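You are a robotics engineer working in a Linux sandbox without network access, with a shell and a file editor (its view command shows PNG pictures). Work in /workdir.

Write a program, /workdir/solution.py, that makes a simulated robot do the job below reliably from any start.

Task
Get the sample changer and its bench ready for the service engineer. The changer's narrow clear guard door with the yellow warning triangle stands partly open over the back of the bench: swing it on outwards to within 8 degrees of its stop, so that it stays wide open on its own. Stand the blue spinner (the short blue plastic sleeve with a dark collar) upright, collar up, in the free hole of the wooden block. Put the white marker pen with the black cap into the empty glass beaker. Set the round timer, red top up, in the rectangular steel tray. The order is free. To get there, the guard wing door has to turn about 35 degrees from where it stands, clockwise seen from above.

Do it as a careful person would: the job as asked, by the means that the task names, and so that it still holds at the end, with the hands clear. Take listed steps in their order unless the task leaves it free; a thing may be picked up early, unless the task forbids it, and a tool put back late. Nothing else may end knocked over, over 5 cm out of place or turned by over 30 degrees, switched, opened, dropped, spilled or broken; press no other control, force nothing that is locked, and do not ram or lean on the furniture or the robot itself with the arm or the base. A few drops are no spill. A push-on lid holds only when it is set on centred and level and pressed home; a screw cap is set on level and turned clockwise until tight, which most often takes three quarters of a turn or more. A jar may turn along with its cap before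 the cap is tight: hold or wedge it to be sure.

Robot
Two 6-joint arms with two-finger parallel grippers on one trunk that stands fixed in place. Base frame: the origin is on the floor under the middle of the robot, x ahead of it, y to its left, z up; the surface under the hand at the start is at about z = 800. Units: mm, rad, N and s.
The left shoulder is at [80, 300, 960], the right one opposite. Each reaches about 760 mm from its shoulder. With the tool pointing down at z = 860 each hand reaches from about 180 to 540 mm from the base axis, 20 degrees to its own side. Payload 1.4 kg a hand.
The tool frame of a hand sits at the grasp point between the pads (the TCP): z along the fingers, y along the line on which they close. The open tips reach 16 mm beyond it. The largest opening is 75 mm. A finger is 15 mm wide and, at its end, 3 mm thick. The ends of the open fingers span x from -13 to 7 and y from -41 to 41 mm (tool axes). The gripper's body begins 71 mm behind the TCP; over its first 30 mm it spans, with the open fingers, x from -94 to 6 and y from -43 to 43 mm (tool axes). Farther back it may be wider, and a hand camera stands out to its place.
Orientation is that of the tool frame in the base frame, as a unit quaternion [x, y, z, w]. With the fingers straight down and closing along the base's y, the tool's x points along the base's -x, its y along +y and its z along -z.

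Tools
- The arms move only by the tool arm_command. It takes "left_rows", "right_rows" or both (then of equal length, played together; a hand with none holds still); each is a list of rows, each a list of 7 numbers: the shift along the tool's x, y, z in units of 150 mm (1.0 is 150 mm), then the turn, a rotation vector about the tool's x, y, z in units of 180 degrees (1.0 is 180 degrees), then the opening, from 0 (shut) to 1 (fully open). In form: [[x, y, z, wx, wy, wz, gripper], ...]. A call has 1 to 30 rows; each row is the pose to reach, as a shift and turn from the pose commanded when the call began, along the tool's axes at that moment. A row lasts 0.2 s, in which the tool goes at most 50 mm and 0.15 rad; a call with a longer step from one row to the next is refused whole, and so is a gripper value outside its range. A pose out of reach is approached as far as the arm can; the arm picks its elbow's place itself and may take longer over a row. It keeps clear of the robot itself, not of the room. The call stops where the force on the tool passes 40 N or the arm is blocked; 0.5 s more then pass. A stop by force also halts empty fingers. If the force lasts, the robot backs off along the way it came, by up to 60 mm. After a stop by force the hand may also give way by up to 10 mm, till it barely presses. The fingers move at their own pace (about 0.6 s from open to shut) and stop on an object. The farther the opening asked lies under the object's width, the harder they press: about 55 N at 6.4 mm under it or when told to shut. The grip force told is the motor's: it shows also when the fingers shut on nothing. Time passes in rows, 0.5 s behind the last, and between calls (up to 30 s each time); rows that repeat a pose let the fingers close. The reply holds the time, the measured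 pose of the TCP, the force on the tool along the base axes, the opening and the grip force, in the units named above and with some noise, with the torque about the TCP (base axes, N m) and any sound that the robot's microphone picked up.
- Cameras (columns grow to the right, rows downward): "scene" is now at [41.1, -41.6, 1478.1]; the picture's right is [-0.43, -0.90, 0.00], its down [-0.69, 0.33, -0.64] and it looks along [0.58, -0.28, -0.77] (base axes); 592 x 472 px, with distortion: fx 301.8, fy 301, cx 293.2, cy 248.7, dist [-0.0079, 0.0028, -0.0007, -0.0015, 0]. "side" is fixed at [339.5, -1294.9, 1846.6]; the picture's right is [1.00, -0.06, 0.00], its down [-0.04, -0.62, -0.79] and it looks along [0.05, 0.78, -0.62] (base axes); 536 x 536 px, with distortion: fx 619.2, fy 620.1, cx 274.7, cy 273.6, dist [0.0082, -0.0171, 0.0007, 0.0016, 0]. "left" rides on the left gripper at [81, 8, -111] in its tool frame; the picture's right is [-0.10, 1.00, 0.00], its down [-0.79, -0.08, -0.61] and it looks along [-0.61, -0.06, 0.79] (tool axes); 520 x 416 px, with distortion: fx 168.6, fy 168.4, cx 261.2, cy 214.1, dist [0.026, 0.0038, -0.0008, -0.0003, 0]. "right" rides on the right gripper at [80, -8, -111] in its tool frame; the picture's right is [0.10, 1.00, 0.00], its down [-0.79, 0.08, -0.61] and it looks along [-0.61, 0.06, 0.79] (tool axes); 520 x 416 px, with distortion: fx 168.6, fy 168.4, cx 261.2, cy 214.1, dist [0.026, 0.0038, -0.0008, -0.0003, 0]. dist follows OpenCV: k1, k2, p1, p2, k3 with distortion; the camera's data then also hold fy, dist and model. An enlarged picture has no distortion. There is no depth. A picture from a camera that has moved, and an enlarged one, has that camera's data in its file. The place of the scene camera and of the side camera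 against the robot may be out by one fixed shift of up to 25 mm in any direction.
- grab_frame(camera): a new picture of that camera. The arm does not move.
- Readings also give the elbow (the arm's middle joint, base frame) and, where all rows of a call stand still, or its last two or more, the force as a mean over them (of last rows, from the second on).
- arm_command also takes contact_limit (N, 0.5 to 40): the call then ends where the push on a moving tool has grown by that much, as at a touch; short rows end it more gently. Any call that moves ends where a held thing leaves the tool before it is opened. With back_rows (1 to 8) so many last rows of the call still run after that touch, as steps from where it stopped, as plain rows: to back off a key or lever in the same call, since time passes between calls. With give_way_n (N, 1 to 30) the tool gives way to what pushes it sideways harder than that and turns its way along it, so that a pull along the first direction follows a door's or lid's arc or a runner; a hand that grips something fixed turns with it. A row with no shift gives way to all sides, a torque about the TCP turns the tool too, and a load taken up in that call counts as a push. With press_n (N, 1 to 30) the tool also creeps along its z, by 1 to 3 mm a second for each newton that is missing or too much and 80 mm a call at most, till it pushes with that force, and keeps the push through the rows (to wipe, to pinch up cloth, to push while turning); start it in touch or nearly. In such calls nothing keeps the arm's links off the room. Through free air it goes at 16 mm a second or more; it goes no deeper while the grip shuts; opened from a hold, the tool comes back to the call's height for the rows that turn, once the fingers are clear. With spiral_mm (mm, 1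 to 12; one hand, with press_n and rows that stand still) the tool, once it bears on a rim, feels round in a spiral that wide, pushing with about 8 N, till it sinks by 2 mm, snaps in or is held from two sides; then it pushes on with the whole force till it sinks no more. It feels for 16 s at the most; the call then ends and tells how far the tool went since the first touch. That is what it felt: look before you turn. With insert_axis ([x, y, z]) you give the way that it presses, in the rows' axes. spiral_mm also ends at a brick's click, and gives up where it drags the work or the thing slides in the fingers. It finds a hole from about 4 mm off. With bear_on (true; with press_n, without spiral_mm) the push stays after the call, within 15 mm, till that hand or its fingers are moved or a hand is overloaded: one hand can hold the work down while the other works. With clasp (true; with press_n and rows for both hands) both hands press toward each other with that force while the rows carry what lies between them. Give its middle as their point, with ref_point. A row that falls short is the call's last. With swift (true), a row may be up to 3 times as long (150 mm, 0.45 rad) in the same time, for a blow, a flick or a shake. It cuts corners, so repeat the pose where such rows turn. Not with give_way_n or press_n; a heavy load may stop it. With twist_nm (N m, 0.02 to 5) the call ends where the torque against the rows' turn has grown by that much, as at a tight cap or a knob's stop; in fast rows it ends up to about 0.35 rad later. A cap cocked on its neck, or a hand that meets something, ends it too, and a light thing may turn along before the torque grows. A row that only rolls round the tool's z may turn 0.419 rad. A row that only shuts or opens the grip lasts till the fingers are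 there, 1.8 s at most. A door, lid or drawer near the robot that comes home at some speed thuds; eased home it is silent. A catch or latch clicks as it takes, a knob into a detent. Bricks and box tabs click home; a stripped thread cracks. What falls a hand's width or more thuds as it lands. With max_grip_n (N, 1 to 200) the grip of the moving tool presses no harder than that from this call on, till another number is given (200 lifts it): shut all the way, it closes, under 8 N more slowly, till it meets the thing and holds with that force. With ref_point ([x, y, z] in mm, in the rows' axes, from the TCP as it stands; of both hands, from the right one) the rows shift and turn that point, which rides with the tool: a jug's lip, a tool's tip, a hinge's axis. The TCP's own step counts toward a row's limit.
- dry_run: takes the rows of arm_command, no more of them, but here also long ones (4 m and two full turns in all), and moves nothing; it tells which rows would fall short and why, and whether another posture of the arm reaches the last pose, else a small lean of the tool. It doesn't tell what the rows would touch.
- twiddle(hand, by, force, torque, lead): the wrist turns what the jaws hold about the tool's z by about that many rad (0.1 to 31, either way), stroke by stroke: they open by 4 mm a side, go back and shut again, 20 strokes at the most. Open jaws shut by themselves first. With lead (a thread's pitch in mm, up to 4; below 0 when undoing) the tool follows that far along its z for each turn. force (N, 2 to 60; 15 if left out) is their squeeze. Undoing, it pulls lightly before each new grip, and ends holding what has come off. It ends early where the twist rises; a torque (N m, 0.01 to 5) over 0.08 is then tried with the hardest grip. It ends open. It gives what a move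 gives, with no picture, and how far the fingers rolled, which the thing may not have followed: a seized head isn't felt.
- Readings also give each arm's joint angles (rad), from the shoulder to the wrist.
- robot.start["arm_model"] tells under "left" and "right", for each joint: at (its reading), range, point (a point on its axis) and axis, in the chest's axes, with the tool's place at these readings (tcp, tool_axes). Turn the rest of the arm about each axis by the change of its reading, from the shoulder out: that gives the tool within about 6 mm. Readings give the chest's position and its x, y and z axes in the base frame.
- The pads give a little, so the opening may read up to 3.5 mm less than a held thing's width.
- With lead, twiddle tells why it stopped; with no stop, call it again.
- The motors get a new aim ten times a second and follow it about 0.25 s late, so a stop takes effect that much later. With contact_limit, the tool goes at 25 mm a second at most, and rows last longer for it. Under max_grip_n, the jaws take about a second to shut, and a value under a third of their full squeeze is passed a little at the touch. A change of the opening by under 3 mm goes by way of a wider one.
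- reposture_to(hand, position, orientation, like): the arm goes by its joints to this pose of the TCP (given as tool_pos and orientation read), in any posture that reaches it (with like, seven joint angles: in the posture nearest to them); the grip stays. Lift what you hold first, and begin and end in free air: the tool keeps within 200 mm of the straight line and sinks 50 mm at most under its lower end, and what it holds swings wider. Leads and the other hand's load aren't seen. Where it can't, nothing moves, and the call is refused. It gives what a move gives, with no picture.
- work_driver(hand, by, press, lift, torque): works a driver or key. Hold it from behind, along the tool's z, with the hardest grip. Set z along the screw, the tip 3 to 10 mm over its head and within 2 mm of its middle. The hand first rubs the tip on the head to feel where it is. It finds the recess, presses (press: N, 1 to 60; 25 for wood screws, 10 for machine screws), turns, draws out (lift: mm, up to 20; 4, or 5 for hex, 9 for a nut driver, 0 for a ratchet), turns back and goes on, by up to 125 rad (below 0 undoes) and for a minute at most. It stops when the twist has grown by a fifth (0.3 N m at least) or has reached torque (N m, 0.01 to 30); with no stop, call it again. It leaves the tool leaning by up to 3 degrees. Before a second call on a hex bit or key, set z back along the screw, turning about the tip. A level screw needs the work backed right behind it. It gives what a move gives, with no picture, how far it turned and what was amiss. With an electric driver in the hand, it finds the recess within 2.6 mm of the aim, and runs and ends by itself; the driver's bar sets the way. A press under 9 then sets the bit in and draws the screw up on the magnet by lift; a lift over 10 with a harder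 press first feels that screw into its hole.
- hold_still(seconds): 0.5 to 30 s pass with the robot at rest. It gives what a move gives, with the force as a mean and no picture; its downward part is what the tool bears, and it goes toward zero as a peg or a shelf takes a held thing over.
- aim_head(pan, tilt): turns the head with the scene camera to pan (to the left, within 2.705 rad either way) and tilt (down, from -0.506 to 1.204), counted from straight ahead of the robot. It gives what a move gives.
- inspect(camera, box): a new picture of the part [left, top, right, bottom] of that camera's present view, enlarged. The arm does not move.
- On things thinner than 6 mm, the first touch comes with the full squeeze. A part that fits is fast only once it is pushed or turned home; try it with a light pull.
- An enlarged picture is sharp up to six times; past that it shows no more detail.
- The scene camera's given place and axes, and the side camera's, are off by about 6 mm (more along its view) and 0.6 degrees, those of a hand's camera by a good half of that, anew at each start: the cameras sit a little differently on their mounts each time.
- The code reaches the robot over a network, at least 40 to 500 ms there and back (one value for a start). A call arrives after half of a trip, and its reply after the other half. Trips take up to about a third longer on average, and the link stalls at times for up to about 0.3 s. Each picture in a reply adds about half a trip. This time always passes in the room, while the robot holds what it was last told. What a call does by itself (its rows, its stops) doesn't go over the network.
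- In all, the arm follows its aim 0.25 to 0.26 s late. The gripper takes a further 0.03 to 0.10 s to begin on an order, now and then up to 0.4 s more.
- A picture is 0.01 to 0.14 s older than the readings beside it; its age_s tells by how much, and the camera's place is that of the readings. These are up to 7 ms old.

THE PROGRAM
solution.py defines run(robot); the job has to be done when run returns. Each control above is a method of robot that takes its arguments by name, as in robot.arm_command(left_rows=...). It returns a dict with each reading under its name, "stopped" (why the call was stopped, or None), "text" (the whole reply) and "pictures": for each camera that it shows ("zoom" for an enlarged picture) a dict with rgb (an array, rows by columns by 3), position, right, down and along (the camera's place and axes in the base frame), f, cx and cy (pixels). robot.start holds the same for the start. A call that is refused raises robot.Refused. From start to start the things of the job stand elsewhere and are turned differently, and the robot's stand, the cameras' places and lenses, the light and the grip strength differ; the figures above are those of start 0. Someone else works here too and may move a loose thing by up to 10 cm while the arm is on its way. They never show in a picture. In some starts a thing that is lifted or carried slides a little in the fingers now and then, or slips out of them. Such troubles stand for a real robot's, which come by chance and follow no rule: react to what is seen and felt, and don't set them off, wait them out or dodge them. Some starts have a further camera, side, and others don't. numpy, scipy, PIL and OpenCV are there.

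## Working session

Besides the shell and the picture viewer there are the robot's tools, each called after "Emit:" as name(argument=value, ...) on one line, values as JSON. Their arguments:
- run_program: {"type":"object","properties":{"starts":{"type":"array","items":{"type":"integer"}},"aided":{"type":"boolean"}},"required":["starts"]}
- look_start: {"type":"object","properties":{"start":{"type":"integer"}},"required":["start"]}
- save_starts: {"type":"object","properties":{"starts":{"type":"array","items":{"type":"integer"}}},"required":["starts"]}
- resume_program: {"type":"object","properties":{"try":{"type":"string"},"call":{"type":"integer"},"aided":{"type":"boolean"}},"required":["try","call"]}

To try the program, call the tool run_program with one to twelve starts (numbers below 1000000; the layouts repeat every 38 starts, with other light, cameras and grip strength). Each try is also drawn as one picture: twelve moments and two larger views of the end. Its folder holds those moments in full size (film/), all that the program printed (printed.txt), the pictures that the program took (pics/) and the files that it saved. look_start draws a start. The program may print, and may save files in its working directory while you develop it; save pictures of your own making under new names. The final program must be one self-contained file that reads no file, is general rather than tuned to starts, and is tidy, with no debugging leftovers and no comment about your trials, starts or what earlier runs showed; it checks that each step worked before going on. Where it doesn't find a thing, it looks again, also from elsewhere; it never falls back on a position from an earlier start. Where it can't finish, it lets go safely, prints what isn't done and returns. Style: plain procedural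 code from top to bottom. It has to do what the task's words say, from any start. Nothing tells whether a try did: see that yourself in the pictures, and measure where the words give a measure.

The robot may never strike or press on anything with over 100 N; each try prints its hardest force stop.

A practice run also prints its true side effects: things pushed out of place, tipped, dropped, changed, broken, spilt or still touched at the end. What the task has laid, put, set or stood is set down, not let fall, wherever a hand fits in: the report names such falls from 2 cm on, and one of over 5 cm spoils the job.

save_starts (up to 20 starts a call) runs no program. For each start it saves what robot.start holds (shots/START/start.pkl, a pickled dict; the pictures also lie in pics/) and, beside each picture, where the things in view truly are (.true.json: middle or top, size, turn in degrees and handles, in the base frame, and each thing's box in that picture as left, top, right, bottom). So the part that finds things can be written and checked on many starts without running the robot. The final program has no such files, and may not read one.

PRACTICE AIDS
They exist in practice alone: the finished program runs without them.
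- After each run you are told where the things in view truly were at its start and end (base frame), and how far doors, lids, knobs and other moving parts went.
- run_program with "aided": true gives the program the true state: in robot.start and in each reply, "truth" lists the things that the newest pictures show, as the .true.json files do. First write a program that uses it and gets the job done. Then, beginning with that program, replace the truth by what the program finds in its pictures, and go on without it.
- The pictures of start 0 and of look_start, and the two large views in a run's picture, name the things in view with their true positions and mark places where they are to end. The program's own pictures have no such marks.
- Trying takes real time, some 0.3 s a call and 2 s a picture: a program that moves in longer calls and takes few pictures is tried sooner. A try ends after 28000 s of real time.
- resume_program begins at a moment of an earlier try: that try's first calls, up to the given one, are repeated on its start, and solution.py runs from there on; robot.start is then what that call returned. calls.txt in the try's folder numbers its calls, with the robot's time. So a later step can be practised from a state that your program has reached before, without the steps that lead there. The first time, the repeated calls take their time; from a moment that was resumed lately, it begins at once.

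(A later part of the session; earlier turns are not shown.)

```bash
cd /workdir && cat src/a_geometry.py src/b_vision.py
```

```text
"""Bench job: timer into the tray, spinner into the block, pen into the beaker, guard door wide open.

The head camera finds the things; the hand cameras steer every grasp and insertion.
Lengths are in mm and angles in rad, in the base frame unless a name says otherwise.
"""
import cv2
import numpy as np
from scipy.spatial.transform import Rotation

UP = np.array([0.0, 0.0, 1.0])
BENCH = 800.0
SIDE = {"left": 1, "right": -1}


# ---------------------------------------------------------------- geometry

def from_rotvec(v):
    return cv2.Rodrigues(np.asarray(v, float))[0]


def rot(axes, *angles):
    """Turns about the named axes, each axis as the turns before have left it."""
    R = np.eye(3)
    for axis, angle in zip(axes, angles):
        R = R @ from_rotvec([angle * (axis == name) for name in "XYZ"])
    return R


def to_rotvec(R):
    return Rotation.from_matrix(R).as_rotvec()


def norm(v):
    return float(np.linalg.norm(v))


def unit(v):
    return np.asarray(v, float) / max(norm(v), 1e-9)


def heading(angle):
    return np.array([np.cos(angle), np.sin(angle), 0.0])


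def azimuth(v):
    return float(np.arctan2(v[1], v[0]))


def wrap(angle):
    return (angle + np.pi) % (2 * np.pi) - np.pi


def circle(count):
    return np.arange(count) * 2 * np.pi / count


def turn_between(a, b):
    """The smallest rotation that takes direction a to direction b."""
    axis = np.cross(a, b)
    return from_rotvec(unit(axis) * np.arctan2(norm(axis), a @ b))


def lathe(*profile, n=36):
    """Points of a round body about z, from (radius, z) pairs."""
    a = circle(n)
    return np.vstack([np.c_[r * np.cos(a), r * np.sin(a), np.full(n, z)] for r, z in profile])


def lying(toward, rise=0.0):
    """Axes of a rod on the bench whose z runs toward an azimuth."""
    return rot("ZY", toward, np.pi / 2 - rise)


def relative(thing, p, R):
    """A thing's place and axes in the frame that has its origin at p and the axes R."""
    return dict(thing, p=R.T @ (thing["p"] - p), R=R.T @ thing["R"])


def absolute(thing, p, R):
    return dict(thing, p=p + R @ thing["p"], R=R @ thing["R"])


def point(thing, local):
    return thing["p"] + np.asarray(local, float) @ thing["R"].T


# ---------------------------------------------------------------- shapes of the things
# A shape is a list of (colour, points of a convex part of that colour), with a height and a radius added
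# where the part joins another at least as thick. A thing is a dict with its origin p and axes R.
# A rod's origin is its lower end, and its z runs up along it.

TIMER = [("red", lathe((30.5, 48), (30.5, 51), (28, 56)), 48, 30.5)]
SPINNER = [("blue", lathe((6.5, 0), (7.7, 1.2), (8.4, 3.5), (8.4, 50.2)), 50.2, 12.5)]
PEN = [("dark", lathe((7.3, 0), (8.3, 1), (8.3, 9)), 9, 8.3),
       ("dark", lathe((8.8, 86), (8.8, 132), (7.3, 135)), 86, 8.8)]
BEAKER = [("line", lathe((35, 94.5), n=72))]
BLOCK = [("wood", np.array([[sx * (115.5 - a), sy * (25.5 - b), z] for sx in (-1, 1) for sy in (-1, 1)
                            for a, b in ((4, 0), (0, 4)) for z in (0, 56.0)]))]
HOLE_AT, HOLE_DEPTH, HOLE_RADIUS = np.array([90.0, 0.0, 56.0]), 50.0, 9.5
HOLE = [("dark", HOLE_AT + lathe((HOLE_RADIUS, 0)))]
FINGERS = [("dark", np.array([[6.7, 38, 16], [-5, 36.8, 10], [-42, 40.2, -20], [7, 55.7, -45]]) * [1, s, 1])
           for s in (-1, 1)]
SPINNER_LENGTH, BEAKER_HEIGHT, TRAY_HEIGHT = 74.0, 95.0, 25.0
TRAY_HALF = np.array([100.0, 65.0])
# The door's origin is on the floor under its hinge, with x toward the free edge and y toward its back.
DOOR_SIGN = np.array([130.0, 12.0, 923.0])
DOOR_CORNER = np.array([222.0, 24.0, 1040.0])
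DOOR_EDGES = np.array([[[14, 5, 873], [222, 5, 873]], [[14, 5, 893], [202, 5, 893]], [[44, 24, 893], [178, 24, 893]],
                       [[203, 5, 893], [203, 5, 1050]], [[222, 24, 873], [222, 24, 1050]],
                       [[14, 5, 873], [14, 5, 1050]]])
CONTRAST = {"red": 0.05, "blue": 0.025, "wood": 0.02, "dark": 0.04, "line": 0.03, "yellow": 0.03}


# ---------------------------------------------------------------- pictures

def project(pic, points):
    d = np.asarray(points, float) - pic["position"]
    depth = np.maximum(d @ pic["along"], 1.0)
    x, y = d @ pic["right"] / depth, d @ pic["down"] / depth
    if "dist" in pic:
        k1, k2, p1, p2, k3 = pic["dist"]
        r = np.minimum(x * x + y * y, 6.0)
        s = 1 + r * (k1 + r * (k2 + r * k3))
        x, y = x * s + 2 * p1 * x * y + p2 * (r + 2 * x * x), y * s + p1 * (r + 2 * y * y) + 2 * p2 * x * y
    return np.stack([pic["cx"] + pic["f"] * x, pic["cy"] + pic.get("fy", pic["f"]) * y], -1)


def reframed(pic, p, R):
    """A picture with its camera given in the frame that has its origin at p and the axes R."""
    return dict(pic, position=R.T @ (pic["position"] - p), **{k: R.T @ pic[k] for k in ("right", "down", "along")})


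def in_view(pic, uv, border=2):
    h, w = pic["rgb"].shape[:2]
    return (uv[..., 0] > border) & (uv[..., 0] < w - 1 - border) & (uv[..., 1] > border) & (uv[..., 1] < h - 1 - border)


def sample(image, uv):
    uv = np.clip(uv, -9, 9999).astype(np.float32)
    flat = uv.reshape(-1, uv.shape[-2], 2)
    return cv2.remap(image, flat, None, cv2.INTER_LINEAR, borderMode=cv2.BORDER_REPLICATE).reshape(uv.shape[:-1])


def colour(pic, name):
    """How strongly each pixel shows a colour, with the picture's commonest grey taken as white."""
    maps = pic.setdefault("maps", {})
    if not maps:
        rgb = pic["rgb"].astype(np.float32) + 2
        some = rgb[::4, ::4].reshape(-1, 3)
        some = some[some[:, 1] >= 0.6 * np.percentile(some[:, 1], 90)]
        tint = np.log(some[:, [0, 2]] / some[:, [1]])
        white, cast = np.median(some, 0), np.zeros(2)
        for radius in (0.26, 0.18, 0.12, 0.07):
            grey = np.linalg.norm(tint - cast, axis=1) < radius
            if grey.any():
                white, cast = np.median(some[grey], 0), np.median(tint[grey], 0)
        r, g, b = cv2.split(cv2.GaussianBlur(rgb / white.astype(np.float32), (0, 0), 0.6))
        light = (r + g + b) / 3
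        maps.update(red=r - np.maximum(g, b), blue=b - r, wood=np.minimum(r - b, 2 * (g - b)),
                    yellow=np.minimum(r, g) - b, dark=1 - np.maximum(np.maximum(r, g), b), light=light,
                    line=1 - light / cv2.morphologyEx(light, cv2.MORPH_CLOSE, np.ones((9, 9), np.uint8)))
    return maps[name]


def colour_at(pic, name, thing, points):
    return float(np.median(sample(colour(pic, name), project(pic, point(thing, points)))))


def plan_view(pic, name, z, centre, half, step):
    """A colour map redrawn on the level plane at height z, with the places of its cells."""
    x, y = (np.arange(c - h, c + h + step, step) for c, h in zip(centre, np.broadcast_to(half, 2)))
    places = np.stack(np.broadcast_arrays(x[:, None], y[None, :], z), -1)
    uv = project(pic, places)
    image = colour(pic, name)
    pixels_a_cell = step * pic["f"] / norm(np.r_[centre[:2], z] - pic["position"])
    if pixels_a_cell > 1.5:
        image = cv2.GaussianBlur(image, (0, 0), 0.35 * pixels_a_cell)
    return sample(image, uv) * in_view(pic, uv), places


def blobs(pic, name, levels, z, centre, half, step=1.0, thinnest=7, gap=4):
    """Patches of a colour on a level plane, as (middle, azimuth, length, width), with narrow gaps bridged."""
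    view, places = plan_view(pic, name, z, centre, half, step)
    found = []
    for level in levels:
        mask = cv2.morphologyEx((view > level).astype(np.uint8), cv2.MORPH_CLOSE, np.ones((gap, gap), np.uint8))
        mask = cv2.morphologyEx(mask, cv2.MORPH_OPEN, cv2.getStructuringElement(cv2.MORPH_ELLIPSE, (thinnest,) * 2))
        count, labels, stats, _ = cv2.connectedComponentsWithStats(mask)
        for k in range(1, count):
            if stats[k, cv2.CC_STAT_AREA] > 30:
                points = places[labels == k]
                spread, axes = np.linalg.eigh(np.cov(points[:, :2].T))
                width, length = np.sqrt(12 * np.maximum(spread, 0))
                found.append((points.mean(0), azimuth(axes[:, 1]), length, width))
    return found


def silhouette(pic, points, count):
    """Points spread round the outline of a convex part, with its outward normals in the picture."""
    uv = project(pic, points)
    order = cv2.convexHull(uv.astype(np.float32), returnPoints=False)[:, 0]
    order = np.r_[order, order[0]]
    edges = np.diff(uv[order], axis=0)
    lengths = np.linalg.norm(edges, axis=1) + 1e-9
    run = np.r_[0, np.cumsum(lengths)]
    at = (np.arange(count) + 0.5) / count * run[-1]
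    k = np.searchsorted(run, at) - 1
    share = ((at - run[k]) / lengths[k])[:, None]
    return (points[order[k]] * (1 - share) + points[order[k + 1]] * share,
            edges[k][:, ::-1] * [1, -1] / lengths[k, None])


def near_side(pic, points, normals, centre, axis, radius):
    """Where two parts of a rod join, the edge that shows is the near half of the joint, not the far one."""
    eye = unit(np.cross(axis, np.cross(pic["position"] - centre, axis)))
    toward, aside = (points - centre) @ eye, (points - centre) @ np.cross(axis, eye)
    hidden = (np.abs((points - centre) @ axis) < 0.01) & (toward < 0)
    along = unit(project(pic, centre + axis) - project(pic, centre))
    return (points + np.outer(hidden * (np.sqrt(np.maximum(radius ** 2 - aside ** 2, 0)) - toward), eye),
            np.where(hidden[:, None], 2 * np.outer(normals @ along, along) - normals, normals))


def edge_offsets(pic, name, uv, normals, reach):
    """For each outline point: pixels along its normal to where the colour ends, and whether it does."""
    steps = np.arange(-reach - 1.5, reach + 1.51, 0.5)
    profile = sample(colour(pic, name), uv[:, None] + steps[:, None] * normals[:, None])
    fall = (profile[:, :-4] - profile[:, 4:]) / 2
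    steps = steps[2:-2]
    peak = (fall[:, 1:-1] >= fall[:, :-2]) & (fall[:, 1:-1] >= fall[:, 2:])
    k = np.argmax(fall[:, 1:-1] * peak / (1 + (steps[1:-1] / reach) ** 2), axis=1) + 1
    rows = np.arange(len(uv))
    a, b, c = fall[rows, k - 1], fall[rows, k], fall[rows, k + 1]
    offsets = steps[k] + np.clip(0.25 * (a - c) / np.minimum(a - 2 * b + c, -1e-6), -0.5, 0.5)
    return offsets, peak[rows, k - 1] & (b > CONTRAST[name]) & in_view(pic, uv + offsets[:, None] * normals)


def fit(pics, shape, guess, shift, turn, reach=8.0):
    """Move a shape from a guess until its outlines lie on the colour edges of the pictures.

    shift and turn tell how unsure the guess is along and about each axis. The result's
    "score" is the share of the outline in view that lies on an edge.
    """
    sigma = np.r_[np.broadcast_to(shift, 3), np.broadcast_to(turn, 3)] + 1e-6
    x = np.zeros(6)
    for stage in range(12):
        p, R = guess["p"] + x[:3], from_rotvec(x[3:]) @ guess["R"]
        normal, right, hits, seen = np.diag(sigma ** -2.0), -x / sigma ** 2, 0, 0
        for pic in pics:
            for name, points, *joint in shape:
                points = p + points @ R.T
                points = points[(points - pic["position"]) @ pic["along"] > 15]
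                if len(points) < 4:
                    continue
                scale = pic["f"] / np.median((points - pic["position"]) @ pic["along"])
                span = np.ceil(np.clip(reach * scale * 0.7 ** stage, 3, 60))
                points, normals = silhouette(pic, points, 120 if name == "wood" else 60)
                if joint:
                    points, normals = near_side(pic, points, normals, p + joint[0] * R[:, 2], R[:, 2], joint[1])
                uv = project(pic, points)
                offsets, good = edge_offsets(pic, name, uv, normals, span)
                slope = np.stack([((project(pic, points + 0.1 * e) - uv) * normals).sum(1) for e in np.eye(3)], 1) * 10
                slope = np.c_[slope, np.cross(points - p, slope)]
                width = max(0.6, span / 3 if stage < 9 else 0.0)
                weight = good / (1 + (offsets / width) ** 2) / (2.5 * width) ** 2
                normal += slope.T @ (slope * weight[:, None])
                right += slope.T @ (weight * offsets)
                hits += (good & (np.abs(offsets) < max(1.2, 0.5 * scale))).sum()
                seen += max(in_view(pic, uv).sum(), len(uv) // 2)
        x = x + np.linalg.solve(normal, right)
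    return {"p": guess["p"] + x[:3], "R": from_rotvec(x[3:]) @ guess["R"], "score": hits / max(seen, 1)}


def outline_matches(pic, name, z, centre, half, outlines, contrast, step=1.5):
    """Where flat outlines, each (points, normals), lie along edges on a level plane.

    Gives the best few as (score, place, which outline).
    """
    size = int(max(np.abs(points).max() for points, _ in outlines) / step) + 2
    view, places = plan_view(pic, name, z, centre, np.asarray(half) + size * step, step)
    gx, gy = np.gradient(cv2.GaussianBlur(view, (0, 0), 0.6))
    power = gx * gx + gy * gy + contrast ** 2
    fields = [cv2.GaussianBlur(f / power, (0, 0), 1.0) for f in (gx * gx - gy * gy, 2 * gx * gy)]
    scores = []
    for points, normals in outlines:
        cells = tuple(np.round(points / step).astype(int).T + size)
        total = 0
        for field, weights in zip(fields, (normals[:, 0] ** 2 - normals[:, 1] ** 2, 2 * normals.prod(1))):
            kernel = np.zeros((2 * size + 1, 2 * size + 1), np.float32)
            np.add.at(kernel, cells, weights / len(points))
            total = total + cv2.matchTemplate(field.astype(np.float32), kernel, cv2.TM_CCORR)
        scores.append(total)
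    best, which = np.max(scores, 0), np.argmax(scores, 0)
    found = []
    for _ in range(4):
        i, j = np.unravel_index(best.argmax(), best.shape)
        found.append((float(best[i, j]), places[i + size, j + size], int(which[i, j])))
        cv2.circle(best, (int(j), int(i)), int(15 / step), -1.0, -1)
    return found


# ---------------------------------------------------------------- finding the things
# Each finder searches half a width round a centre and gives the best thing or None.

def looseness(pic):
    """How unsure the place and turn of a thing on the bench are in this picture."""
    if pic["camera"] == "scene":
        return (30, 30, 0), (0, 0, 0.5)
    return (30, 30, 12), (0.04, 0.04, 0.5)


def best_of(things, least):
    things = [t for t in things if t["score"] >= least]
    return max(things, key=lambda t: t["score"]) if things else None


def on_bench(place):
    return np.array([place[0], place[1], BENCH])


def timer_poses(pic, centre, half):
    """What each red patch may be the top of: a timer that stands, leans on something or lies on its side."""
    things = []
    for middle, _, length, width in blobs(pic, "red", (0.3,), BENCH + 53, centre, half, thinnest=3):
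        if 35 < length < 90:
            thing = fit([pic], TIMER, {"p": on_bench(middle), "R": np.eye(3)}, *looseness(pic))
            leaning = fit([pic], TIMER, thing, 10, 0.25)
            things += [dict(thing, score=fit([pic], TIMER, thing, 8, 0)["score"]), dict(leaning, score=leaning["score"] - 0.3)]
            for toward in circle(16) if things[-2]["score"] < 0.85 else []:
                guess = {"p": on_bench(middle) + 31 * UP - 52 * heading(toward), "R": lying(toward)}
                rim = silhouette(pic, point(guess, TIMER[0][1]), 12)[0]
                rim = np.mean(near_side(pic, rim, np.zeros((12, 2)), point(guess, [0, 0, 48]), heading(toward), 30.5)[0], 0)
                sight = middle - pic["position"]
                guess["p"] += middle + sight * (rim[2] - middle[2]) / sight[2] - rim
                things.append(fit([pic], TIMER, guess, *looseness(pic)))
    return things


def stands(thing):
    return thing["R"][2, 2] > 0.6


def find_timer(pic, centre, half):
    thing = best_of(timer_poses(pic, centre, half), 0.5)
    return thing if thing and stands(thing) else None


def find_tipped_timer(pic, centre, half):
    thing = best_of(timer_poses(pic, centre, half), 0.5)
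    return thing if thing and not stands(thing) else None


def find_spinner(pic, centre, half):
    things = []
    for middle, angle, length, width in blobs(pic, "blue", (0.15, 0.22), BENCH + 11, centre, half):
        if 28 < length < 80 and 9 < width < 32:
            for toward in (angle, angle + np.pi):
                tip = on_bench(middle) + 8 * UP - 23 * heading(toward)
                thing = fit([pic], SPINNER, {"p": tip, "R": lying(toward, 0.09)}, *looseness(pic), reach=5)
                if along_rod(pic, "dark", thing, 12, [53, 56, 59, 62, 65]) > 0.45:
                    things.append(thing)
    return best_of(things, 0.45)


def along_rod(pic, name, rod, radius, stations, aside=0.0):
    """A colour along a rod, on the line of its skin that faces the camera, or a line beside that."""
    axis = rod["R"][:, 2]
    across = unit(np.cross(axis, pic["position"] - rod["p"]))
    skin = rod["p"] + radius * np.cross(across, axis) + aside * across
    return float(np.median(sample(colour(pic, name), project(pic, skin + np.outer(stations, axis)))))


def find_pen(pic, centre, half):
    """The black cap, a white barrel with shaded sides, and the black plug at its other end."""
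    things, barrel = [], np.arange(14, 82, 3)
    for middle, angle, length, width in blobs(pic, "dark", (0.45, 0.57, 0.68), BENCH + 9, centre, half, 1.0, 11):
        if 35 < length < 75 and 11 < width < 34:
            for toward in (angle, angle + np.pi):
                guesses = [{"p": on_bench(middle) + 9 * UP - s * heading(toward + a), "R": lying(toward + a)}
                           for s in range(98, 125, 3) for a in (-0.12, -0.06, 0, 0.06, 0.12)]
                guess = max(guesses, key=lambda g: sum(along_rod(pic, "dark", g, 7, [3, 6], a) for a in (-4, 0, 4)))
                thing = fit([pic], PEN, guess, *looseness(pic), reach=7)
                white = along_rod(pic, "light", thing, 8, barrel)
                shade = min(along_rod(pic, "light", thing, 0, barrel, a) for a in (-9, -7.5, 7.5, 9))
                if along_rod(pic, "dark", thing, 8, [3, 4.5, 6]) > 0.35 and white > 0.7 and shade < 0.75 * white:
                    things.append(thing)
    return best_of(things, 0.4)


def find_block(pic, centre, half):
    things = []
    for middle, angle, length, width in blobs(pic, "wood", (0.1, 0.14), BENCH + 28, centre, half, 2.0, gap=19):
        if 170 < length < 330 and 40 < width < 130:
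            shift, turn = looseness(pic)
            thing = fit([pic], BLOCK, {"p": on_bench(middle), "R": rot("Z", angle)}, (30, 30, 20), turn, reach=16)
            ends = [dict(thing, R=thing["R"] @ rot("Z", a)) for a in (0, np.pi)]
            things.append(max(ends, key=lambda t: colour_at(pic, "wood", t, HOLE_AT + lathe((16, 0), n=16))
                              - colour_at(pic, "blue", t, HOLE_AT + lathe((5, 24), n=8))))
    return best_of(things, 0.45)


def find_block_by_hole(pic, block):
    """The block from close by, where not all of it may show: each dark round patch is tried as its free hole."""
    hole, guesses = point(block, HOLE_AT), [block]
    for middle, _, length, width in blobs(pic, "dark", (0.55, 0.7), hole[2], hole, 140):
        if width > 10 and length < 30 and colour_at(pic, "wood", {"p": middle, "R": np.eye(3)}, lathe((16, 0))) > 0.1:
            guesses += [dict(block, p=block["p"] + middle - hole + share * (pic["position"] - middle))
                        for share in (-0.1, 0.03, 0.15)]
    things = [fit([pic], BLOCK + HOLE, guess, 20, (0.05, 0.05, 0.15), reach=12) for guess in guesses]
    return best_of([thing for thing in things if fit([pic], HOLE, thing, 0, 0)["score"] > 0.6], 0.5)


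def find_beaker(pic, centre, half):
    """The rim shows as a thin dark line. Its size tells a hand camera how far away it is."""
    ring, near = lathe((1, 0), n=120)[:, :2], pic["camera"] != "scene"
    radii = np.arange(28, 44, 1.5) if near else (32.5, 34, 35.5)
    things = []
    for score, place, k in outline_matches(pic, "line", BENCH + BEAKER_HEIGHT, centre, half,
                                           [(r * ring, ring) for r in radii], 0.015):
        place = place + near * (pic["position"] - place) * (1 - 34.2 / radii[k])
        thing = fit([pic], BEAKER, {"p": place - BEAKER_HEIGHT * UP, "R": np.eye(3)}, *looseness(pic), reach=4)
        rim = point(thing, lathe((33.2, 94.5), (34.2, 94.5), (35.2, 94.5), n=72))
        shown = np.mean(sample(colour(pic, "line"), project(pic, rim)).reshape(3, -1).max(0) > 0.15)
        things.append(dict(thing, score=(score + thing["score"] + shown) / 3))
    return best_of(things, 0.44 if near else 0.55)


def rectangle(half):
    """Points along the straight sides of a rounded rectangle, and their normals."""
    x, y = (np.arange(-h + 14, h - 14, 2.0) for h in half)
    points = [np.c_[x, np.full(len(x), s * half[1])] for s in (-1, 1)]
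    points += [np.c_[np.full(len(y), s * half[0]), y] for s in (-1, 1)]
    return np.vstack(points), np.repeat([[0, 1], [1, 0]], [2 * len(x), 2 * len(y)], axis=0)


def rim_shown(pic, tray, axis, side):
    """The share of one side of the tray along which the picture has a strong edge."""
    points = np.full((12, 40, 3), TRAY_HEIGHT - 1)
    points[..., axis] = side * (TRAY_HALF[axis] + np.arange(-7, 5)[:, None])
    points[..., 1 - axis] = np.linspace(-0.8, 0.8, 40) * TRAY_HALF[1 - axis]
    light = sample(colour(pic, "light"), project(pic, point(tray, points)))
    return float(np.minimum(np.abs(light[3:] - light[:-3]) / 0.15, 1).mean(1).max())


def find_tray(pic, centre, half):
    """The rim gives the rough place; rim and floor together tell the one outline from the other."""
    rim, floor, z = rectangle(TRAY_HALF - 2), rectangle(TRAY_HALF - 6), BENCH + TRAY_HEIGHT - 1
    angles = np.arange(0, np.pi, np.pi / 45)
    outlines = [[part @ rot("Z", a)[:2, :2].T for part in rim] for a in angles]
    things = []
    for _, place, k in outline_matches(pic, "light", z, centre, half, outlines, 0.03, 2.0):
        eye = pic["position"] - place
        turns = [rot("Z", angles[k] + a) for a in np.arange(-0.06, 0.07, 0.02)]
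        both = []
        for R in turns:
            top, top_normals, low, low_normals = (part @ R[:2, :2].T for part in rim + floor)
            both.append((np.r_[top, low + (eye[:2] - low) * 22 / (eye[2] + 22)], np.r_[top_normals, low_normals]))
        score, place, k = outline_matches(pic, "light", z, place, 36, both, 0.03, 2.0)[0]
        tray = {"p": on_bench(place), "R": turns[k]}
        sides = sorted(rim_shown(pic, tray, axis, side) for axis in (0, 1) for side in (-1, 1))
        things.append(dict(tray, score=(score + sides[0] + sides[1]) / 3))
    return best_of(things, 0.55 if pic["camera"] == "scene" else 0.45)


def door_about(pic, local, place, slack):
    """The door whose frame best lies on the picture's edges, with one point of it near a given place."""
    light, things = colour(pic, "light"), []
    edges = np.linspace(DOOR_EDGES[:, 0], DOOR_EDGES[:, 1], 30, axis=1) - local
    shifts = np.array([[x, y, 0] for x in np.arange(-slack, slack + 1, 1.5) for y in np.arange(-slack, slack + 1, 1.5)])
    for angle in np.radians(np.arange(-172, -98, 1.0)):
        R = rot("Z", angle)
        uv = project(pic, place + shifts[:, None, None] + edges @ R.T)
        across = (uv[:, :, -1:] - uv[:, :, :1])[..., ::-1] * [1, -1]
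        across /= np.linalg.norm(across, axis=-1, keepdims=True)
        scores = np.minimum(np.abs(sample(light, uv + across) - sample(light, uv - across)) / 0.06, 1).mean((1, 2))
        things.append({"p": place + shifts[scores.argmax()] - R @ local, "R": R, "score": scores.max()})
    return best_of(things, 0.0)


def find_door(pic, centre, half):
    return best_of([door_about(pic, DOOR_SIGN, middle, 4.5)
                    for middle, _, length, width in blobs(pic, "yellow", (0.12,), DOOR_SIGN[2], centre, half)
                    if 20 < length < 55 and 9 < width < 36], 0.5)


def spinner_in_block(pic, block):
    """Whether a collar with its pale top stands on the block over the hole, with no blue sleeve showing under it."""
    seated = {"p": point(block, HOLE_AT) - HOLE_DEPTH * UP, "R": np.eye(3)}
    top = lathe((7, SPINNER_LENGTH), n=12)
    return (colour_at(pic, "wood", seated, top) < 0.5 * colour_at(pic, "wood", block, HOLE_AT + lathe((19, 0), n=24))
            and colour_at(pic, "dark", seated, top) < 0.45
            and along_rod(pic, "dark", seated, 12, range(52, 67)) > 0.45
            and along_rod(pic, "blue", seated, 12, range(50, 57)) < 0.1)


def pen_in_beaker(pic, beaker):
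    """Whether a pen leans in the beaker, cap up."""
    cap = lathe((4, 95), (4, 110), (4, 125), n=6)
    guesses = [{"p": beaker["p"] + 7 * UP - 20 * heading(toward), "R": rot("ZY", toward, lean)}
               for toward in circle(30) for lean in (0.15, 0.3, 0.45)]
    guesses.sort(key=lambda g: -sample(colour(pic, "dark"), project(pic, point(g, cap))).mean())
    pens = [fit([pic], PEN, guess, (8, 8, 2), 0.1) for guess in guesses[:5]]
    return best_of([pen for pen in pens if colour_at(pic, "dark", pen, cap) > 0.5
                    and norm((pen["p"] - beaker["p"])[:2]) < 33], 0.35) is not None
```

```bash
cd /workdir && sed -n 150,400p runs/021_start1/log.txt | grep -v "^    #" | cut -c1-200
```

```text
[214 192] in hand pen [ 4.3  0.  10.9] 72.11 -> [ 2.2 -1.5 11.9] [72.5 -0.5] (0.75 0.75)
[214 192] way room 28 lift 0 0
[221 206] way room 26 lift 80 0
[226 217] seen tray {p [ 353.9 -438.2  800. ] x [49.2 29.4  0. ] z [ 0.   0.  57.3] s 0.82} err [ 3.9 -3.2]
[227 217] seen timer {p [ 354.1 -432.9  800. ] x [57.3  0.2  0. ] z [-0.   0.  57.3] s 1.00} err [ 3.1 -7.9]
[228 217] seen block {p [573.9 -56.1 800. ] x [ -0.2 -57.3   0. ] z [-0.   0.  57.3] s 0.84} err None
[230 217] seen spinner {p [402.6 -55.1 808. ] x [ -5.1   0.1 -57.1] z [-57.    1.6   5.2] s 0.78} err [ 2.8 -5.1]
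[231 217] seen beaker {p [438.1  27.6 800. ] x [57.3  0.9  0. ] z [-0.   0.  57.3] s 0.80} err [ 2.1 -7.4]
[233 217] seen pen {p [408.9 156.1 809. ] x [  0.    0.  -57.3] z [-38.5 -42.4  -0. ] s 0.87} err [ 5.9 -5.5]
[233 217] plan (1.15 pen left 0.00 0.52 None)
[234 220] way room 28 lift 0 0
[238 230] far pen {p [396.3 128.3 807.8] x [ -1.   -0.9 -57.3] z [-39.1 -41.8   1.3] s 0.93} shift [-12.7 -23.3   0. ]
[238 230] way room 28 lift 0 0
[242 241] seen pen {p [407.8 152.9 809. ] x [  0.    0.  -57.3] z [-38.5 -42.4  -0. ] s 0.85} err [ 4.8 -8.7]
[243 241] seen tray {p [ 338.  -464.7  800. ] x [49.2 29.4  0. ] z [ 0.   0.  57.3] s 0.84} err [-12.  -29.7]
[244 241] seen timer {p [ 340.2 -459.5  800. ] x [57.3  0.1  0. ] z [-0.   0.  57.3] s 1.00} err [-10.8 -34.5]
[245 241] seen block {p [559.9 -82.7 800. ] x [ -0.2 -57.3   0. ] z [-0.   0.  57.3] s 0.84} err None
[247 241] seen spinner {p [388.7 -81.6 808. ] x [ -5.1   0.1 -57.1] z [-57.    1.6   5.2] s 0.78} err [-11.1 -31.6]
[248 241] seen beaker {p [424.2   1.  800. ] x [57.3  1.   0. ] z [-0.   0.  57.3] s 0.80} err [-11.8 -34. ]
[250 241] seen pen {p [395.  129.5 809. ] x [  0.    0.  -57.3] z [-38.5 -42.4  -0. ] s 0.83} err [ -8.  -32.1]
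[250 241] plan (1.13 pen left 0.00 0.52 None)
[251 244] way room 28 lift 0 0
[255 254] far pen {p [394.9 127.2 804.1] x [ -0.7  -1.  -57.3] z [-39.2 -41.8   1.2] s 0.93} shift [-1.6 -0.9 -0. ]
[257 256] near pen {p [391.7 131.6 803.7] x [ -1.2  -1.5 -57.3] z [-39.3 -41.6   1.9] s 0.92} [-3.4  4.6  1. ]
[259 257] near pen {p [391.2 131.9 804.4] x [ -1.5  -1.8 -57.3] z [-39.2 -41.7   2.4] s 0.95} [-0.3  0.2  1.6]
[260 258] grasp pen [310.6  45.6 820.1] truth (358.00 112.00 809.00)
!! pen: it slipped from the fingers
[264 264] way room 28 lift 0 0
[268 274] seen tray {p [ 338.4 -465.6  800. ] x [49.2 29.4  0. ] z [ 0.   0.  57.3] s 0.83} err [-11.6 -30.6]
[269 274] seen timer {p [ 338.6 -460.4  800. ] x [57.3 -0.1  0. ] z [-0.   0.  57.3] s 1.00} err [-12.4 -35.4]
[270 274] seen block {p [558.4 -83.5 800. ] x [ -0.2 -57.3   0. ] z [-0.   0.  57.3] s 0.84} err None
[272 274] seen spinner {p [387.1 -82.5 808. ] x [ -5.1   0.1 -57.1] z [-57.    1.5   5.2] s 0.80} err [-12.7 -32.5]
[273 274] seen beaker {p [422.6   0.1 800. ] x [57.3  0.9  0. ] z [-0.   0.  57.3] s 0.80} err [-13.4 -34.9]
[278 274] seen pen {p [396.  130.9 809. ] x [  0.    0.  -57.3] z [-39.3 -41.7  -0. ] s 0.92} err [-10.  -32.8]
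[278 274] plan (0.93 pen left 0.00 0.52 None)
[279 278] way room 28 lift 0 0
[283 288] far pen {p [396.9 129.2 805. ] x [ -1.9  -1.8 -57.2] z [-40.  -40.9   2.6] s 0.79} shift [-0.5 -0.1  0. ]
[285 290] near pen {p [395.1 134.1 804.7] x [ -1.7  -1.7 -57.2] z [-39.9 -41.    2.4] s 0.95} [-1.6  4.6 -0.8]
[287 291] near pen {p [394.1 135.3 804.7] x [ -1.8  -1.7 -57.2] z [-39.8 -41.1   2.4] s 0.93} [-0.8  1.1  0.1]
[288 292] grasp pen [313.1  50.6 820. ] truth (360.00 115.00 809.00)
[292 296] in hand pen [-5.7  0.   8.6] -57.80 -> [-2.8  0.6  8. ] [-57.7  -0.4] (0.86 0.86)
[296 300] in hand pen [-2.8  0.6  8. ] -57.65 -> [-2.6  0.6  7.6] [-57.5  -0.4] (0.85 0.85)
[299 303] in hand pen [-2.6  0.6  7.6] -57.50 -> [-2.8  0.6  7.9] [-57.6  -0.4] (0.86 0.86)
[302 307] in hand pen [-2.8  0.6  7.9] -57.63 -> [-2.7  0.6  7.2] [-57.5  -0.4] (0.87 0.87)
[305 310] in hand pen [-2.7  0.6  7.2] -57.48 -> [-2.8  0.5  7.5] [-57.5  -0.4] (0.87 0.87)
[305 310] placing 1.18 -15.00 70 49.32
[306 310] way room 28 lift 0 0
[310 317] in hand pen [-2.7  0.6  7.2] -57.48 -> [-1.9  1.   2.9] [-55.8  -0.1] (0.85 0.85)
[311 317] confirm beaker ([ 7.4  8.9 32.1] [-0.8 -0.1 57.3] 0.47)
[315 328] depth 104.34
[318 332] way room 28 lift 0 0
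[322 341] seen tray {p [ 335.9 -465.7  800. ] x [49.2 29.4  0. ] z [ 0.   0.  57.3] s 0.83} err [-14.1 -30.7]
[323 341] seen timer {p [ 338.1 -460.5  800. ] x [57.3 -0.   0. ] z [-0.   0.  57.3] s 1.00} err [-12.9 -35.5]
[324 341] seen block {p [557.9 -83.7 800. ] x [ -0.2 -57.3   0. ] z [-0.   0.  57.3] s 0.81} err None
[326 341] seen spinner {p [386.6 -82.6 808. ] x [ -5.1   0.1 -57.1] z [-57.    1.5   5.2] s 0.80} err [-13.2 -32.7]
[327 341] seen beaker {p [421.9   0.  800. ] x [57.3  0.9  0. ] z [-0.   0.  57.3] s 0.73} err [-14.1 -35. ]
[329 341] seen tray {p [ 337.9 -465.7  800. ] x [49.2 29.4  0. ] z [ 0.   0.  57.3] s 0.82} err [-12.1 -30.7]
[330 341] seen timer {p [ 338.1 -460.5  800. ] x [57.3  0.1  0. ] z [-0.   0.  57.3] s 1.00} err [-12.9 -35.5]
[331 341] seen block {p [557.8 -83.7 800. ] x [ -0.2 -57.3   0. ] z [-0.   0.  57.3] s 0.81} err None
[333 341] seen spinner {p [386.6 -82.6 808. ] x [ -5.1   0.1 -57.1] z [-57.    1.5   5.2] s 0.80} err [-13.2 -32.7]
[334 341] seen beaker {p [421.9   0.  800. ] x [57.3  0.6  0. ] z [-0.   0.  57.3] s 0.73} err [-14.1 -35. ]
[336 341] seen tray {p [ 335.9 -465.7  800. ] x [49.2 29.4  0. ] z [ 0.   0.  57.3] s 0.83} err [-14.1 -30.7]
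[337 341] seen timer {p [ 338.  -460.5  800. ] x [57.3  0.2  0. ] z [-0.   0.  57.3] s 1.00} err [-13.  -35.5]
[338 341] seen block {p [557.8 -83.7 800. ] x [ -0.2 -57.3   0. ] z [-0.   0.  57.3] s 0.81} err None
[340 341] seen spinner {p [386.6 -82.6 808. ] x [ -5.1   0.1 -57.1] z [-57.    1.5   5.2] s 0.80} err [-13.3 -32.6]
[341 341] seen beaker {p [421.9   0.  800. ] x [57.3  0.5  0. ] z [-0.   0.  57.3] s 0.73} err [-14.1 -35. ]
[343 341] door {p [873.7  -5.8   0. ] x [-30.4 -48.6   0. ] z [ 0.   0.  57.3] s 0.91}
[343 341] door 12.00 0.16
[344 346] way room 28 lift 0 0
[354 373] way room 28 lift 0 0
[358 381] door {p [872.2  -5.8   0. ] x [-52.7 -22.4   0. ] z [ 0.   0.  57.3] s 0.88} 35.00
!! Not done: spinner
```

```bash
cd /workdir && cat src/c_arms.py src/d_plan.py
```

```text
# ---------------------------------------------------------------- the arms

WRIST = np.array([-44.0, 0.0, -166.6])
UPPER_ARM, FOREARM, WRIST_LINK, ELBOW_SET = 264.0, 252.2, 74.0, 0.24
LOW = np.array([-2.4, -1.53, 0.04, -1.53, -1.53, -2.05])
HIGH = np.array([2.4, 2.05, 3.05, 1.53, 1.53, 2.05])
DRAWN_IN = [-0.3, 1.7, 1.2, 0.0, 0.0]
OPEN = 75.0

state = {}
things = {}


class Trouble(Exception):
    """A step did not go as planned."""


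def tool(toward, tilt=0.0):
    """Tool axes with the camera's side toward an azimuth and the fingers down, leaning to that side by tilt."""
    return rot("ZY", toward + np.pi, np.pi + tilt)


def shoulder(hand):
    return np.array([60.0, 300.0 * SIDE[hand], 960.0])


def joints(hand, p, R):
    """The joint angles for a tool pose, and how far they are from the nearest stop."""
    wrist = p + R @ WRIST - shoulder(hand)
    pan = azimuth(wrist)
    M = rot("Z", -pan) @ R
    pitch = np.arctan2(M[0, 2], M[2, 2]) % (2 * np.pi)
    out, up = norm(wrist[:2]) - 20 - WRIST_LINK * np.sin(pitch), wrist[2] - WRIST_LINK * np.cos(pitch)
    bend = np.arccos(np.clip((out ** 2 + up ** 2 - UPPER_ARM ** 2 - FOREARM ** 2) / (2 * UPPER_ARM * FOREARM), -1, 1))
    lift = np.arctan2(out, up) - np.arctan2(FOREARM * np.sin(bend), UPPER_ARM + FOREARM * np.cos(bend))
    q = np.array([pan, lift, bend + ELBOW_SET, pitch - lift - bend - ELBOW_SET,
                  -np.arcsin(np.clip(M[1, 2], -1, 1)), np.arctan2(M[1, 0], M[1, 1])])
    return q, min((q - LOW).min(), (HIGH - q).min(), bend - 0.25)


def chain(hand, q):
    """The tool pose for joint angles."""
    links = np.array([20, UPPER_ARM, FOREARM, WRIST_LINK])
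    slopes = np.array([np.pi / 2, q[1], q[1] + q[2] - ELBOW_SET, sum(q[1:4])])
    R = rot("ZYXZ", q[0], slopes[3], q[4], q[5])
    return shoulder(hand) + links @ np.sin(slopes) * heading(q[0]) + links @ np.cos(slopes) * UP - R @ WRIST, R


def pose(hand):
    now = state["now"]
    return np.array(now[hand + "_tool_pos"], float), Rotation.from_quat(now[hand + "_orientation"]).as_matrix()


def attempt(label, step, *args):
    """Run a step and tell whether it went through."""
    try:
        step(*args)
    except (Trouble, state["robot"].Refused) as trouble:
        print(f"{label}: {trouble}")
        return False
    return True


def holding(hand):
    return hand in state["held"] and state["now"][hand + "_opening"] > 8


def rows(hand, path):
    """Rows from the measured pose, so that each move also makes up for what the soft joints left undone."""
    (p0, R0), turn, found = pose(hand), np.zeros(3), []
    for p, R in path:
        short = to_rotvec(R0.T @ R)
        turn = min(short, short - 2 * np.pi * unit(short), key=lambda way: norm(way - turn))
        found.append([*(R0.T @ (p - p0) / 150), *(turn / np.pi), state["grip"][hand] / OPEN])
    return {hand + "_rows": found}


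def in_reach(hand, path):
    some = [path[i] for i in np.unique(np.linspace(len(path) - 1, 0, 20).astype(int))]
    try:
        return "fall short" not in state["robot"].dry_run(**rows(hand, some))["text"]
    except state["robot"].Refused:
        return False


def follow(hand, path, **options):
    """Move through a list of poses. With a contact limit, tells whether a touch ended the move."""
    for first in range(0, len(path), 25):
        part, held = line(pose(hand), path[first], 40.0, 0.14) + path[first + 1:first + 25], holding(hand)
        state["now"] = state["robot"].arm_command(**rows(hand, part), **options)
        log_move(hand, part, options)  #D
        if held and not holding(hand):
            raise Trouble("it slipped from the fingers")
        if state["now"]["stopped"] and "contact_limit" in options:
            return True
        if state["now"]["stopped"]:
            raise Trouble(state["now"]["stopped"])
        if "out of reach" in state["now"]["text"] and norm(pose(hand)[0] - part[-1][0]) > 20:
            raise Trouble("the arm fell short")
    return False


def line(start, end, step=25.0, turn_step=0.09):
    (p0, R0), (p1, R1) = start, end
    turn = to_rotvec(R0.T @ R1)
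    count = int(max(1, np.ceil(norm(p1 - p0) / step), np.ceil(norm(turn) / turn_step)))
    return [(p0 + share * (p1 - p0), R0 @ from_rotvec(share * turn)) for share in np.arange(1, count + 1) / count]


def swing(hand, q0, q1):
    """Poses along an even turn of all joints."""
    trial = [chain(hand, q) for q in np.linspace(q0, q1, 11)]
    count = 10 * max(max(norm(b[0] - a[0]) / 30, norm(b[1] - a[1]) / 0.13) for a, b in zip(trial, trial[1:]))
    return [chain(hand, q) for q in np.linspace(q0, q1, int(count) + 2)[1:]]


def glide(hand, p, R, step=25.0, **options):
    return follow(hand, line(pose(hand), (p, R), step), **options)


def settle(hand, p, R, within=1.5, step=15.0):
    """Go to a pose in free air, correcting until the readings are there."""
    for _ in range(6):
        glide(hand, p, R, step)
        if norm(state["now"][hand + "_ft_force"]) > 24:
            raise Trouble("the hand met something")
        at, axes = pose(hand)
        if norm((at - p) * [1, 1, 0.6]) < within and norm(to_rotvec(axes.T @ R)) < 0.01 * (1 + within):
            break


def nudge(hand, shift, step=15.0):
    p, R = pose(hand)
    settle(hand, p + shift, R, 6.0, step)


def set_grip(hand, opening):
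    state["grip"][hand] = opening
    follow(hand, [pose(hand)] * 4, **({"max_grip_n": 200} if opening else {}))


# ---------------------------------------------------------------- choosing grasps and ways

# Upright obstacles in each thing's level frame: middle x, y, half length, half width, rounding, height.
# The row stands for the racks and the gauge that flank the block.
OUTLINES = {
    "timer": [(0, 0, 0, 0, 32, 58)],
    "tipped timer": [(28, 0, 28, 31, 0, 62)],
    "spinner": [(37, 0, 27, 0, 13, 26)],
    "pen": [(67, 0, 59, 0, 10, 20)],
    "beaker": [(0, 0, 0, 0, 39, 96)],
    "filled beaker": [(0, 0, 0, 0, 55, 140)],
    "tray": [(0, 62, 97, 0, 4, 26), (0, -62, 97, 0, 4, 26), (97, 0, 0, 62, 4, 26), (-97, 0, 0, 62, 4, 26)],
    "block": [(0, 0, 116, 26, 0, 57), (-22, 0, 68, 0, 13, 81)],
    "filled block": [(90, 0, 0, 0, 13, 81)],
    "row": [(-280, -15, 122, 26, 0, 71), (-280, -15, 100, 0, 8, 190), (210, 10, 0, 0, 37, 30),
            (210, 10, 0, 0, 20, 133), (405, 40, 93, 49, 0, 68), (0, 210, 300, 70, 0, 45)],
}
OWN_BODY = [(0, 0, 1, 0, 155, 380, 10, 875), (60, 300, 1, 0, 0, 0, 55, 1000), (60, -300, 1, 0, 0, 0, 55, 1000)]
RODS = ("spinner", "pen", "tipped timer")
# Spheres that cover each carried thing: height along its axis, radius.
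BULK = {"timer": [(28, 36)], "tipped timer": [(28, 38)], "spinner": [(8, 9), (30, 10), (60, 13)],
        "pen": [(s, 10) for s in range(8, 135, 20)]}
# Where the tool grips: how far along the thing's axis, and how far above that point.
GRIP_AT = {"timer": (53.0, -31.0), "tipped timer": (20.0, 0.0), "spinner": (68.0, 7.0), "pen": (118.0, 10.0)}
GRIP_OPENING = {"timer": OPEN, "tipped timer": OPEN, "spinner": 44.0, "pen": 38.0}
LOOSE_OPENING = {"timer": OPEN, "tipped timer": OPEN, "spinner": 38.0, "pen": 36.0}
WAY_IN = {"timer": 60.0, "tipped timer": 50.0, "spinner": 90.0, "pen": 120.0}
# A rod can be stood up only when the camera looks down it to its lower end and the fingers lean that way.
ROD_TILT, LEAN = 0.52, 0.24
FINAL_GRASPS = {"timer": [(turn, tilt) for turn in circle(24) for tilt in (0.0, -0.3)],
                "tipped timer": [(0.0, 0.65)], "spinner": [(0.0, ROD_TILT)], "pen": [(0.0, ROD_TILT)]}
SHIFT_GRASPS = [(turn, tilt) for turn in (0.0, np.pi) for tilt in (0.0, -0.3, 0.3)]
HOMES = {"timer": "tray", "tipped timer": "tray", "spinner": "block", "pen": "beaker"}


def hand_spheres(opening):
    """Spheres (x, y, z, radius) in the tool frame that cover the fingers, the body and the camera."""
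    fingers = [(x, side * (opening / 2 + thick), z, 0) for side in (-1, 1)
               for z, back, thick in ((16, -8, 3), (0, -25, 6), (-20, -45, 10), (-35, -57, 18), (-50, -70, 27),
                                      (-68, -94, 27)) for x in np.linspace(back, 7, 5)]
    body = [(x, y, z, 0) for x in np.linspace(-94, 6, 5) for y in (-43, -15, 15, 43) for z in (-71, -101)]
    wrist = [(-44, 0, z, 33) for z in (-120, -150, -180, -210)]
    camera = [(x, 0, -135, 10) for x in (0, 20, 40, 60)] + [(88, 0, -128, 32)]
    return np.array(fingers + body + wrist + camera, float)


def thing_spheres(name, thing):
    return np.array([[*point(thing, [0, 0, s]), radius] for s, radius in BULK[name]])


def placed(spheres, p, R):
    return np.c_[p + spheres[:, :3] @ R.T, spheres[:, 3]]


def obstacles(*but):
    """Rows of middle x, y, cosine and sine of the turn, half length, half width, rounding and top."""
    found = list(OWN_BODY)
    for name, thing in things.items():
        if name in OUTLINES and name not in but:
            R = rot("Z", azimuth(thing["R"][:, 2 if name in RODS else 0]))
            found += [[*(thing["p"] + R @ [x, y, 0])[:2], *R[:2, 0], a, b, r, BENCH + height]
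                      for x, y, a, b, r, height in OUTLINES[name]]
    return np.array(found)


def clearance(spheres, around):
    x, y, cos, sin, a, b, rounding, top = around.T
    dx, dy = spheres[:, :1] - x, spheres[:, 1:2] - y
    beside = np.hypot(np.maximum(np.abs(dx * cos + dy * sin) - a, 0), np.maximum(np.abs(dy * cos - dx * sin) - b, 0))
    beside, above = beside - rounding, spheres[:, 2:3] - top
    gaps = np.hypot(np.maximum(beside, 0), np.maximum(above, 0)) + np.minimum(np.maximum(beside, above), 0)
    return float((gaps - spheres[:, 3:]).min())


def hover(hand, p, R):
    """The pose to look at a grasp from: above it, and leaning less where the wrist needs that."""
    return max(((p + 90 * UP, R @ rot("Y", -back)) for back in (0.0, 0.3)), key=lambda at: min(joints(hand, *at)[1], 0.2))


def ease(hand, p, R, spheres, around, way_in):
    """How freely a hand comes down to a pose: 1 is roomy, below 0 it meets a thing or a joint's stop."""
    reach = (min(joints(hand, p + h * UP, R)[1] for h in (0, way_in)) - 0.06) / 0.2
    if reach < 0:
        return reach - 1
    room = (clearance(placed(spheres, p, R), around) - 3) / 22
    return min(reach, room, 1) * (1 + 0.04 * (min(reach, 3) + np.clip(room, 0, 2)))


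def grasp_pose(name, thing, turn, tilt):
    along, above = GRIP_AT[name]
    toward = turn if name == "timer" else azimuth(-thing["R"][:, 2]) + turn
    return point(thing, [0, 0, along]) + above * UP, tool(toward, tilt)


def stand(held, foot, axis, R):
    """The tool pose, turned as little as may be from R, that stands a held thing at foot along axis."""
    R = turn_between(R @ held["R"][:, 2], axis) @ R
    return foot - R @ held["p"], R


def final_pose(name, held, toward):
    """The tool pose with the held thing in its place and the camera's side toward an azimuth."""
    if name == "timer":
        return stand(held, things["tray"]["p"] + 2 * UP, UP, tool(toward))
    R = tool(toward, ROD_TILT - np.pi / 2)
    if name == "spinner":
        return stand(held, point(things["block"], HOLE_AT) - HOLE_DEPTH * UP, UP, R)
    return stand(held, things[HOMES[name]]["p"] + 6 * UP + 12 * heading(toward), rot("ZY", toward, -LEAN)[:, 2], R)


def placings(name, hand, held):
    """The ways to bring a held thing to its place, best first, as (ease, azimuth of the camera's side)."""
    spheres, around = hand_spheres(LOOSE_OPENING[name]), obstacles(name)
    spheres = spheres[spheres[:, 2] < (20 if name == "timer" else -10)]
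    return sorted(((ease(hand, *final_pose(name, held, toward), spheres, around, WAY_IN[name]), toward)
                   for toward in circle(48)), reverse=True)


def plans(name):
    """Ways to go on with a thing, best first, as (ease, hand, turn, tilt, spot).

    With no spot, the grasp serves to put the thing in its place. Else the thing is
    to be laid down at the spot first, where a grasp that serves is easier.
    """
    thing, spheres, around = things[name], hand_spheres(GRIP_OPENING[name]), obstacles(name)
    placing = {(hand, tilt): placings(name, hand, relative(thing, *grasp_pose(name, thing, 0.0, tilt)))[0][0]
               for hand in SIDE for tilt in {tilt for _, tilt in FINAL_GRASPS[name]}}

    def grasp_ease(where, hand, turn, tilt):
        p, R = grasp_pose(name, where, turn, tilt)
        score = ease(hand, p, R, spheres, around, 40.0)
        return score if score < 0 or joints(hand, *hover(hand, p, R))[1] > 0.08 else -1

    def direct(where, grasps):
        return [(min(grasp_ease(where, hand, turn, tilt), placing[hand, tilt]) - 0.3 * max(-tilt, 0), hand, turn, tilt, None)
                for hand in SIDE for turn, tilt in grasps if placing[hand, tilt] > 0]

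    found = direct(thing, FINAL_GRASPS[name])
    if max([plan[0] for plan in found], default=-1) < 0.45:
        holds = FINAL_GRASPS[name][::3] if name == "timer" else SHIFT_GRASPS
        holds = [(grasp_ease(thing, hand, *hold), hand, *hold) for hand in SIDE for hold in holds]
        holds = sorted((hold for hold in holds if hold[0] > 0), reverse=True)[:4]
        for cost, spot in spots(name, thing):
            room = (clearance(thing_spheres(name, spot), around) - 10) / 22
            if room > 0:
                then = max([plan[0] for plan in direct(spot, FINAL_GRASPS[name][::5])], default=-1)
                found += [(0.6 * min(first, room, then, grasp_ease(spot, *hold)) - cost, *hold, spot)
                          for first, *hold in holds if then > 0]
    return sorted((plan for plan in found if plan[0] > 0), key=lambda plan: -plan[0])


def spots(name, thing):
    """Poses on the bench that a thing might be laid down in, each with a small cost for the way there."""
    grip = point(thing, [0, 0, GRIP_AT[name][0]])
    for x in things["row"]["p"][0] - np.array([130, 170, 210, 250]):
        for y in grip[1] + np.array([0, -50, 50, -110, 110, -180, 180]):
            for angle in [0.0] if name == "timer" else wrap(circle(18)):
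                R = rot("Z", angle)
                spot = dict(thing, p=[x, y, grip[2]] + R @ (thing["p"] - grip), R=R @ thing["R"])
                if spot["p"][0] > things["row"]["p"][0] - 300:
                    yield 0.0005 * np.hypot(x - grip[0], y - grip[1]) + 0.03 * abs(angle), spot


def ways(hand, start, goal, spheres, around):
    """Ways between two poses, the lowest clear one first: straight up, across by the joints, straight down."""
    ends = []
    for p, R in (start, goal):
        raised = [(h, (p + h * UP, R), *joints(hand, p + h * UP, R)) for h in (0, 25, 50, 80, 120, 170)]
        ends.append([(h, at, q) for h, at, q, margin in raised if margin > 0.04 or h == 0])
    found = []
    for h0, a, q0 in ends[0]:
        for h1, b, q1 in ends[1]:
            swept = np.vstack([placed(spheres, *chain(hand, q)) for q in np.linspace(q0, q1, 20)])
            room = min(clearance(swept, around), (swept[:, 2] - swept[:, 3]).min() - BENCH + 3)
            if room > 0:
                found.append((min(room, 28) - 0.02 * (h0 + h1), (h0, a, q0), (h1, b, q1)))
    for room, (h0, a, q0), (h1, b, q1) in sorted(found, key=lambda way: -way[0])[:8]:
        log("way room %.0f lift %.0f %.0f" % (room, h0, h1))  #D
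        yield [line(start, a) if h0 else [], swing(hand, q0, q1), line(b, goal) if h1 else []]


def moving_spheres(hand):
    load = [thing_spheres(state["in hand"], state["held"][hand])] if holding(hand) else []
    return np.vstack([hand_spheres(state["now"][hand + "_opening"]), *load])


def travel(hand, p, R):
    for up, across, down in ways(hand, pose(hand), (p, R), moving_spheres(hand), obstacles()):
        if in_reach(hand, up + across + down):
            if up:
                settle(hand, *up[-1], 6.0, 25.0)
            follow(hand, across)
            follow(hand, down)
            return
    raise Trouble("no clear way")


def parked(hand):
    """The posture with the arm drawn in and turned aside, out of the head camera's sight of the bench."""
    return np.array([1.7 * SIDE[hand], *DRAWN_IN])
```

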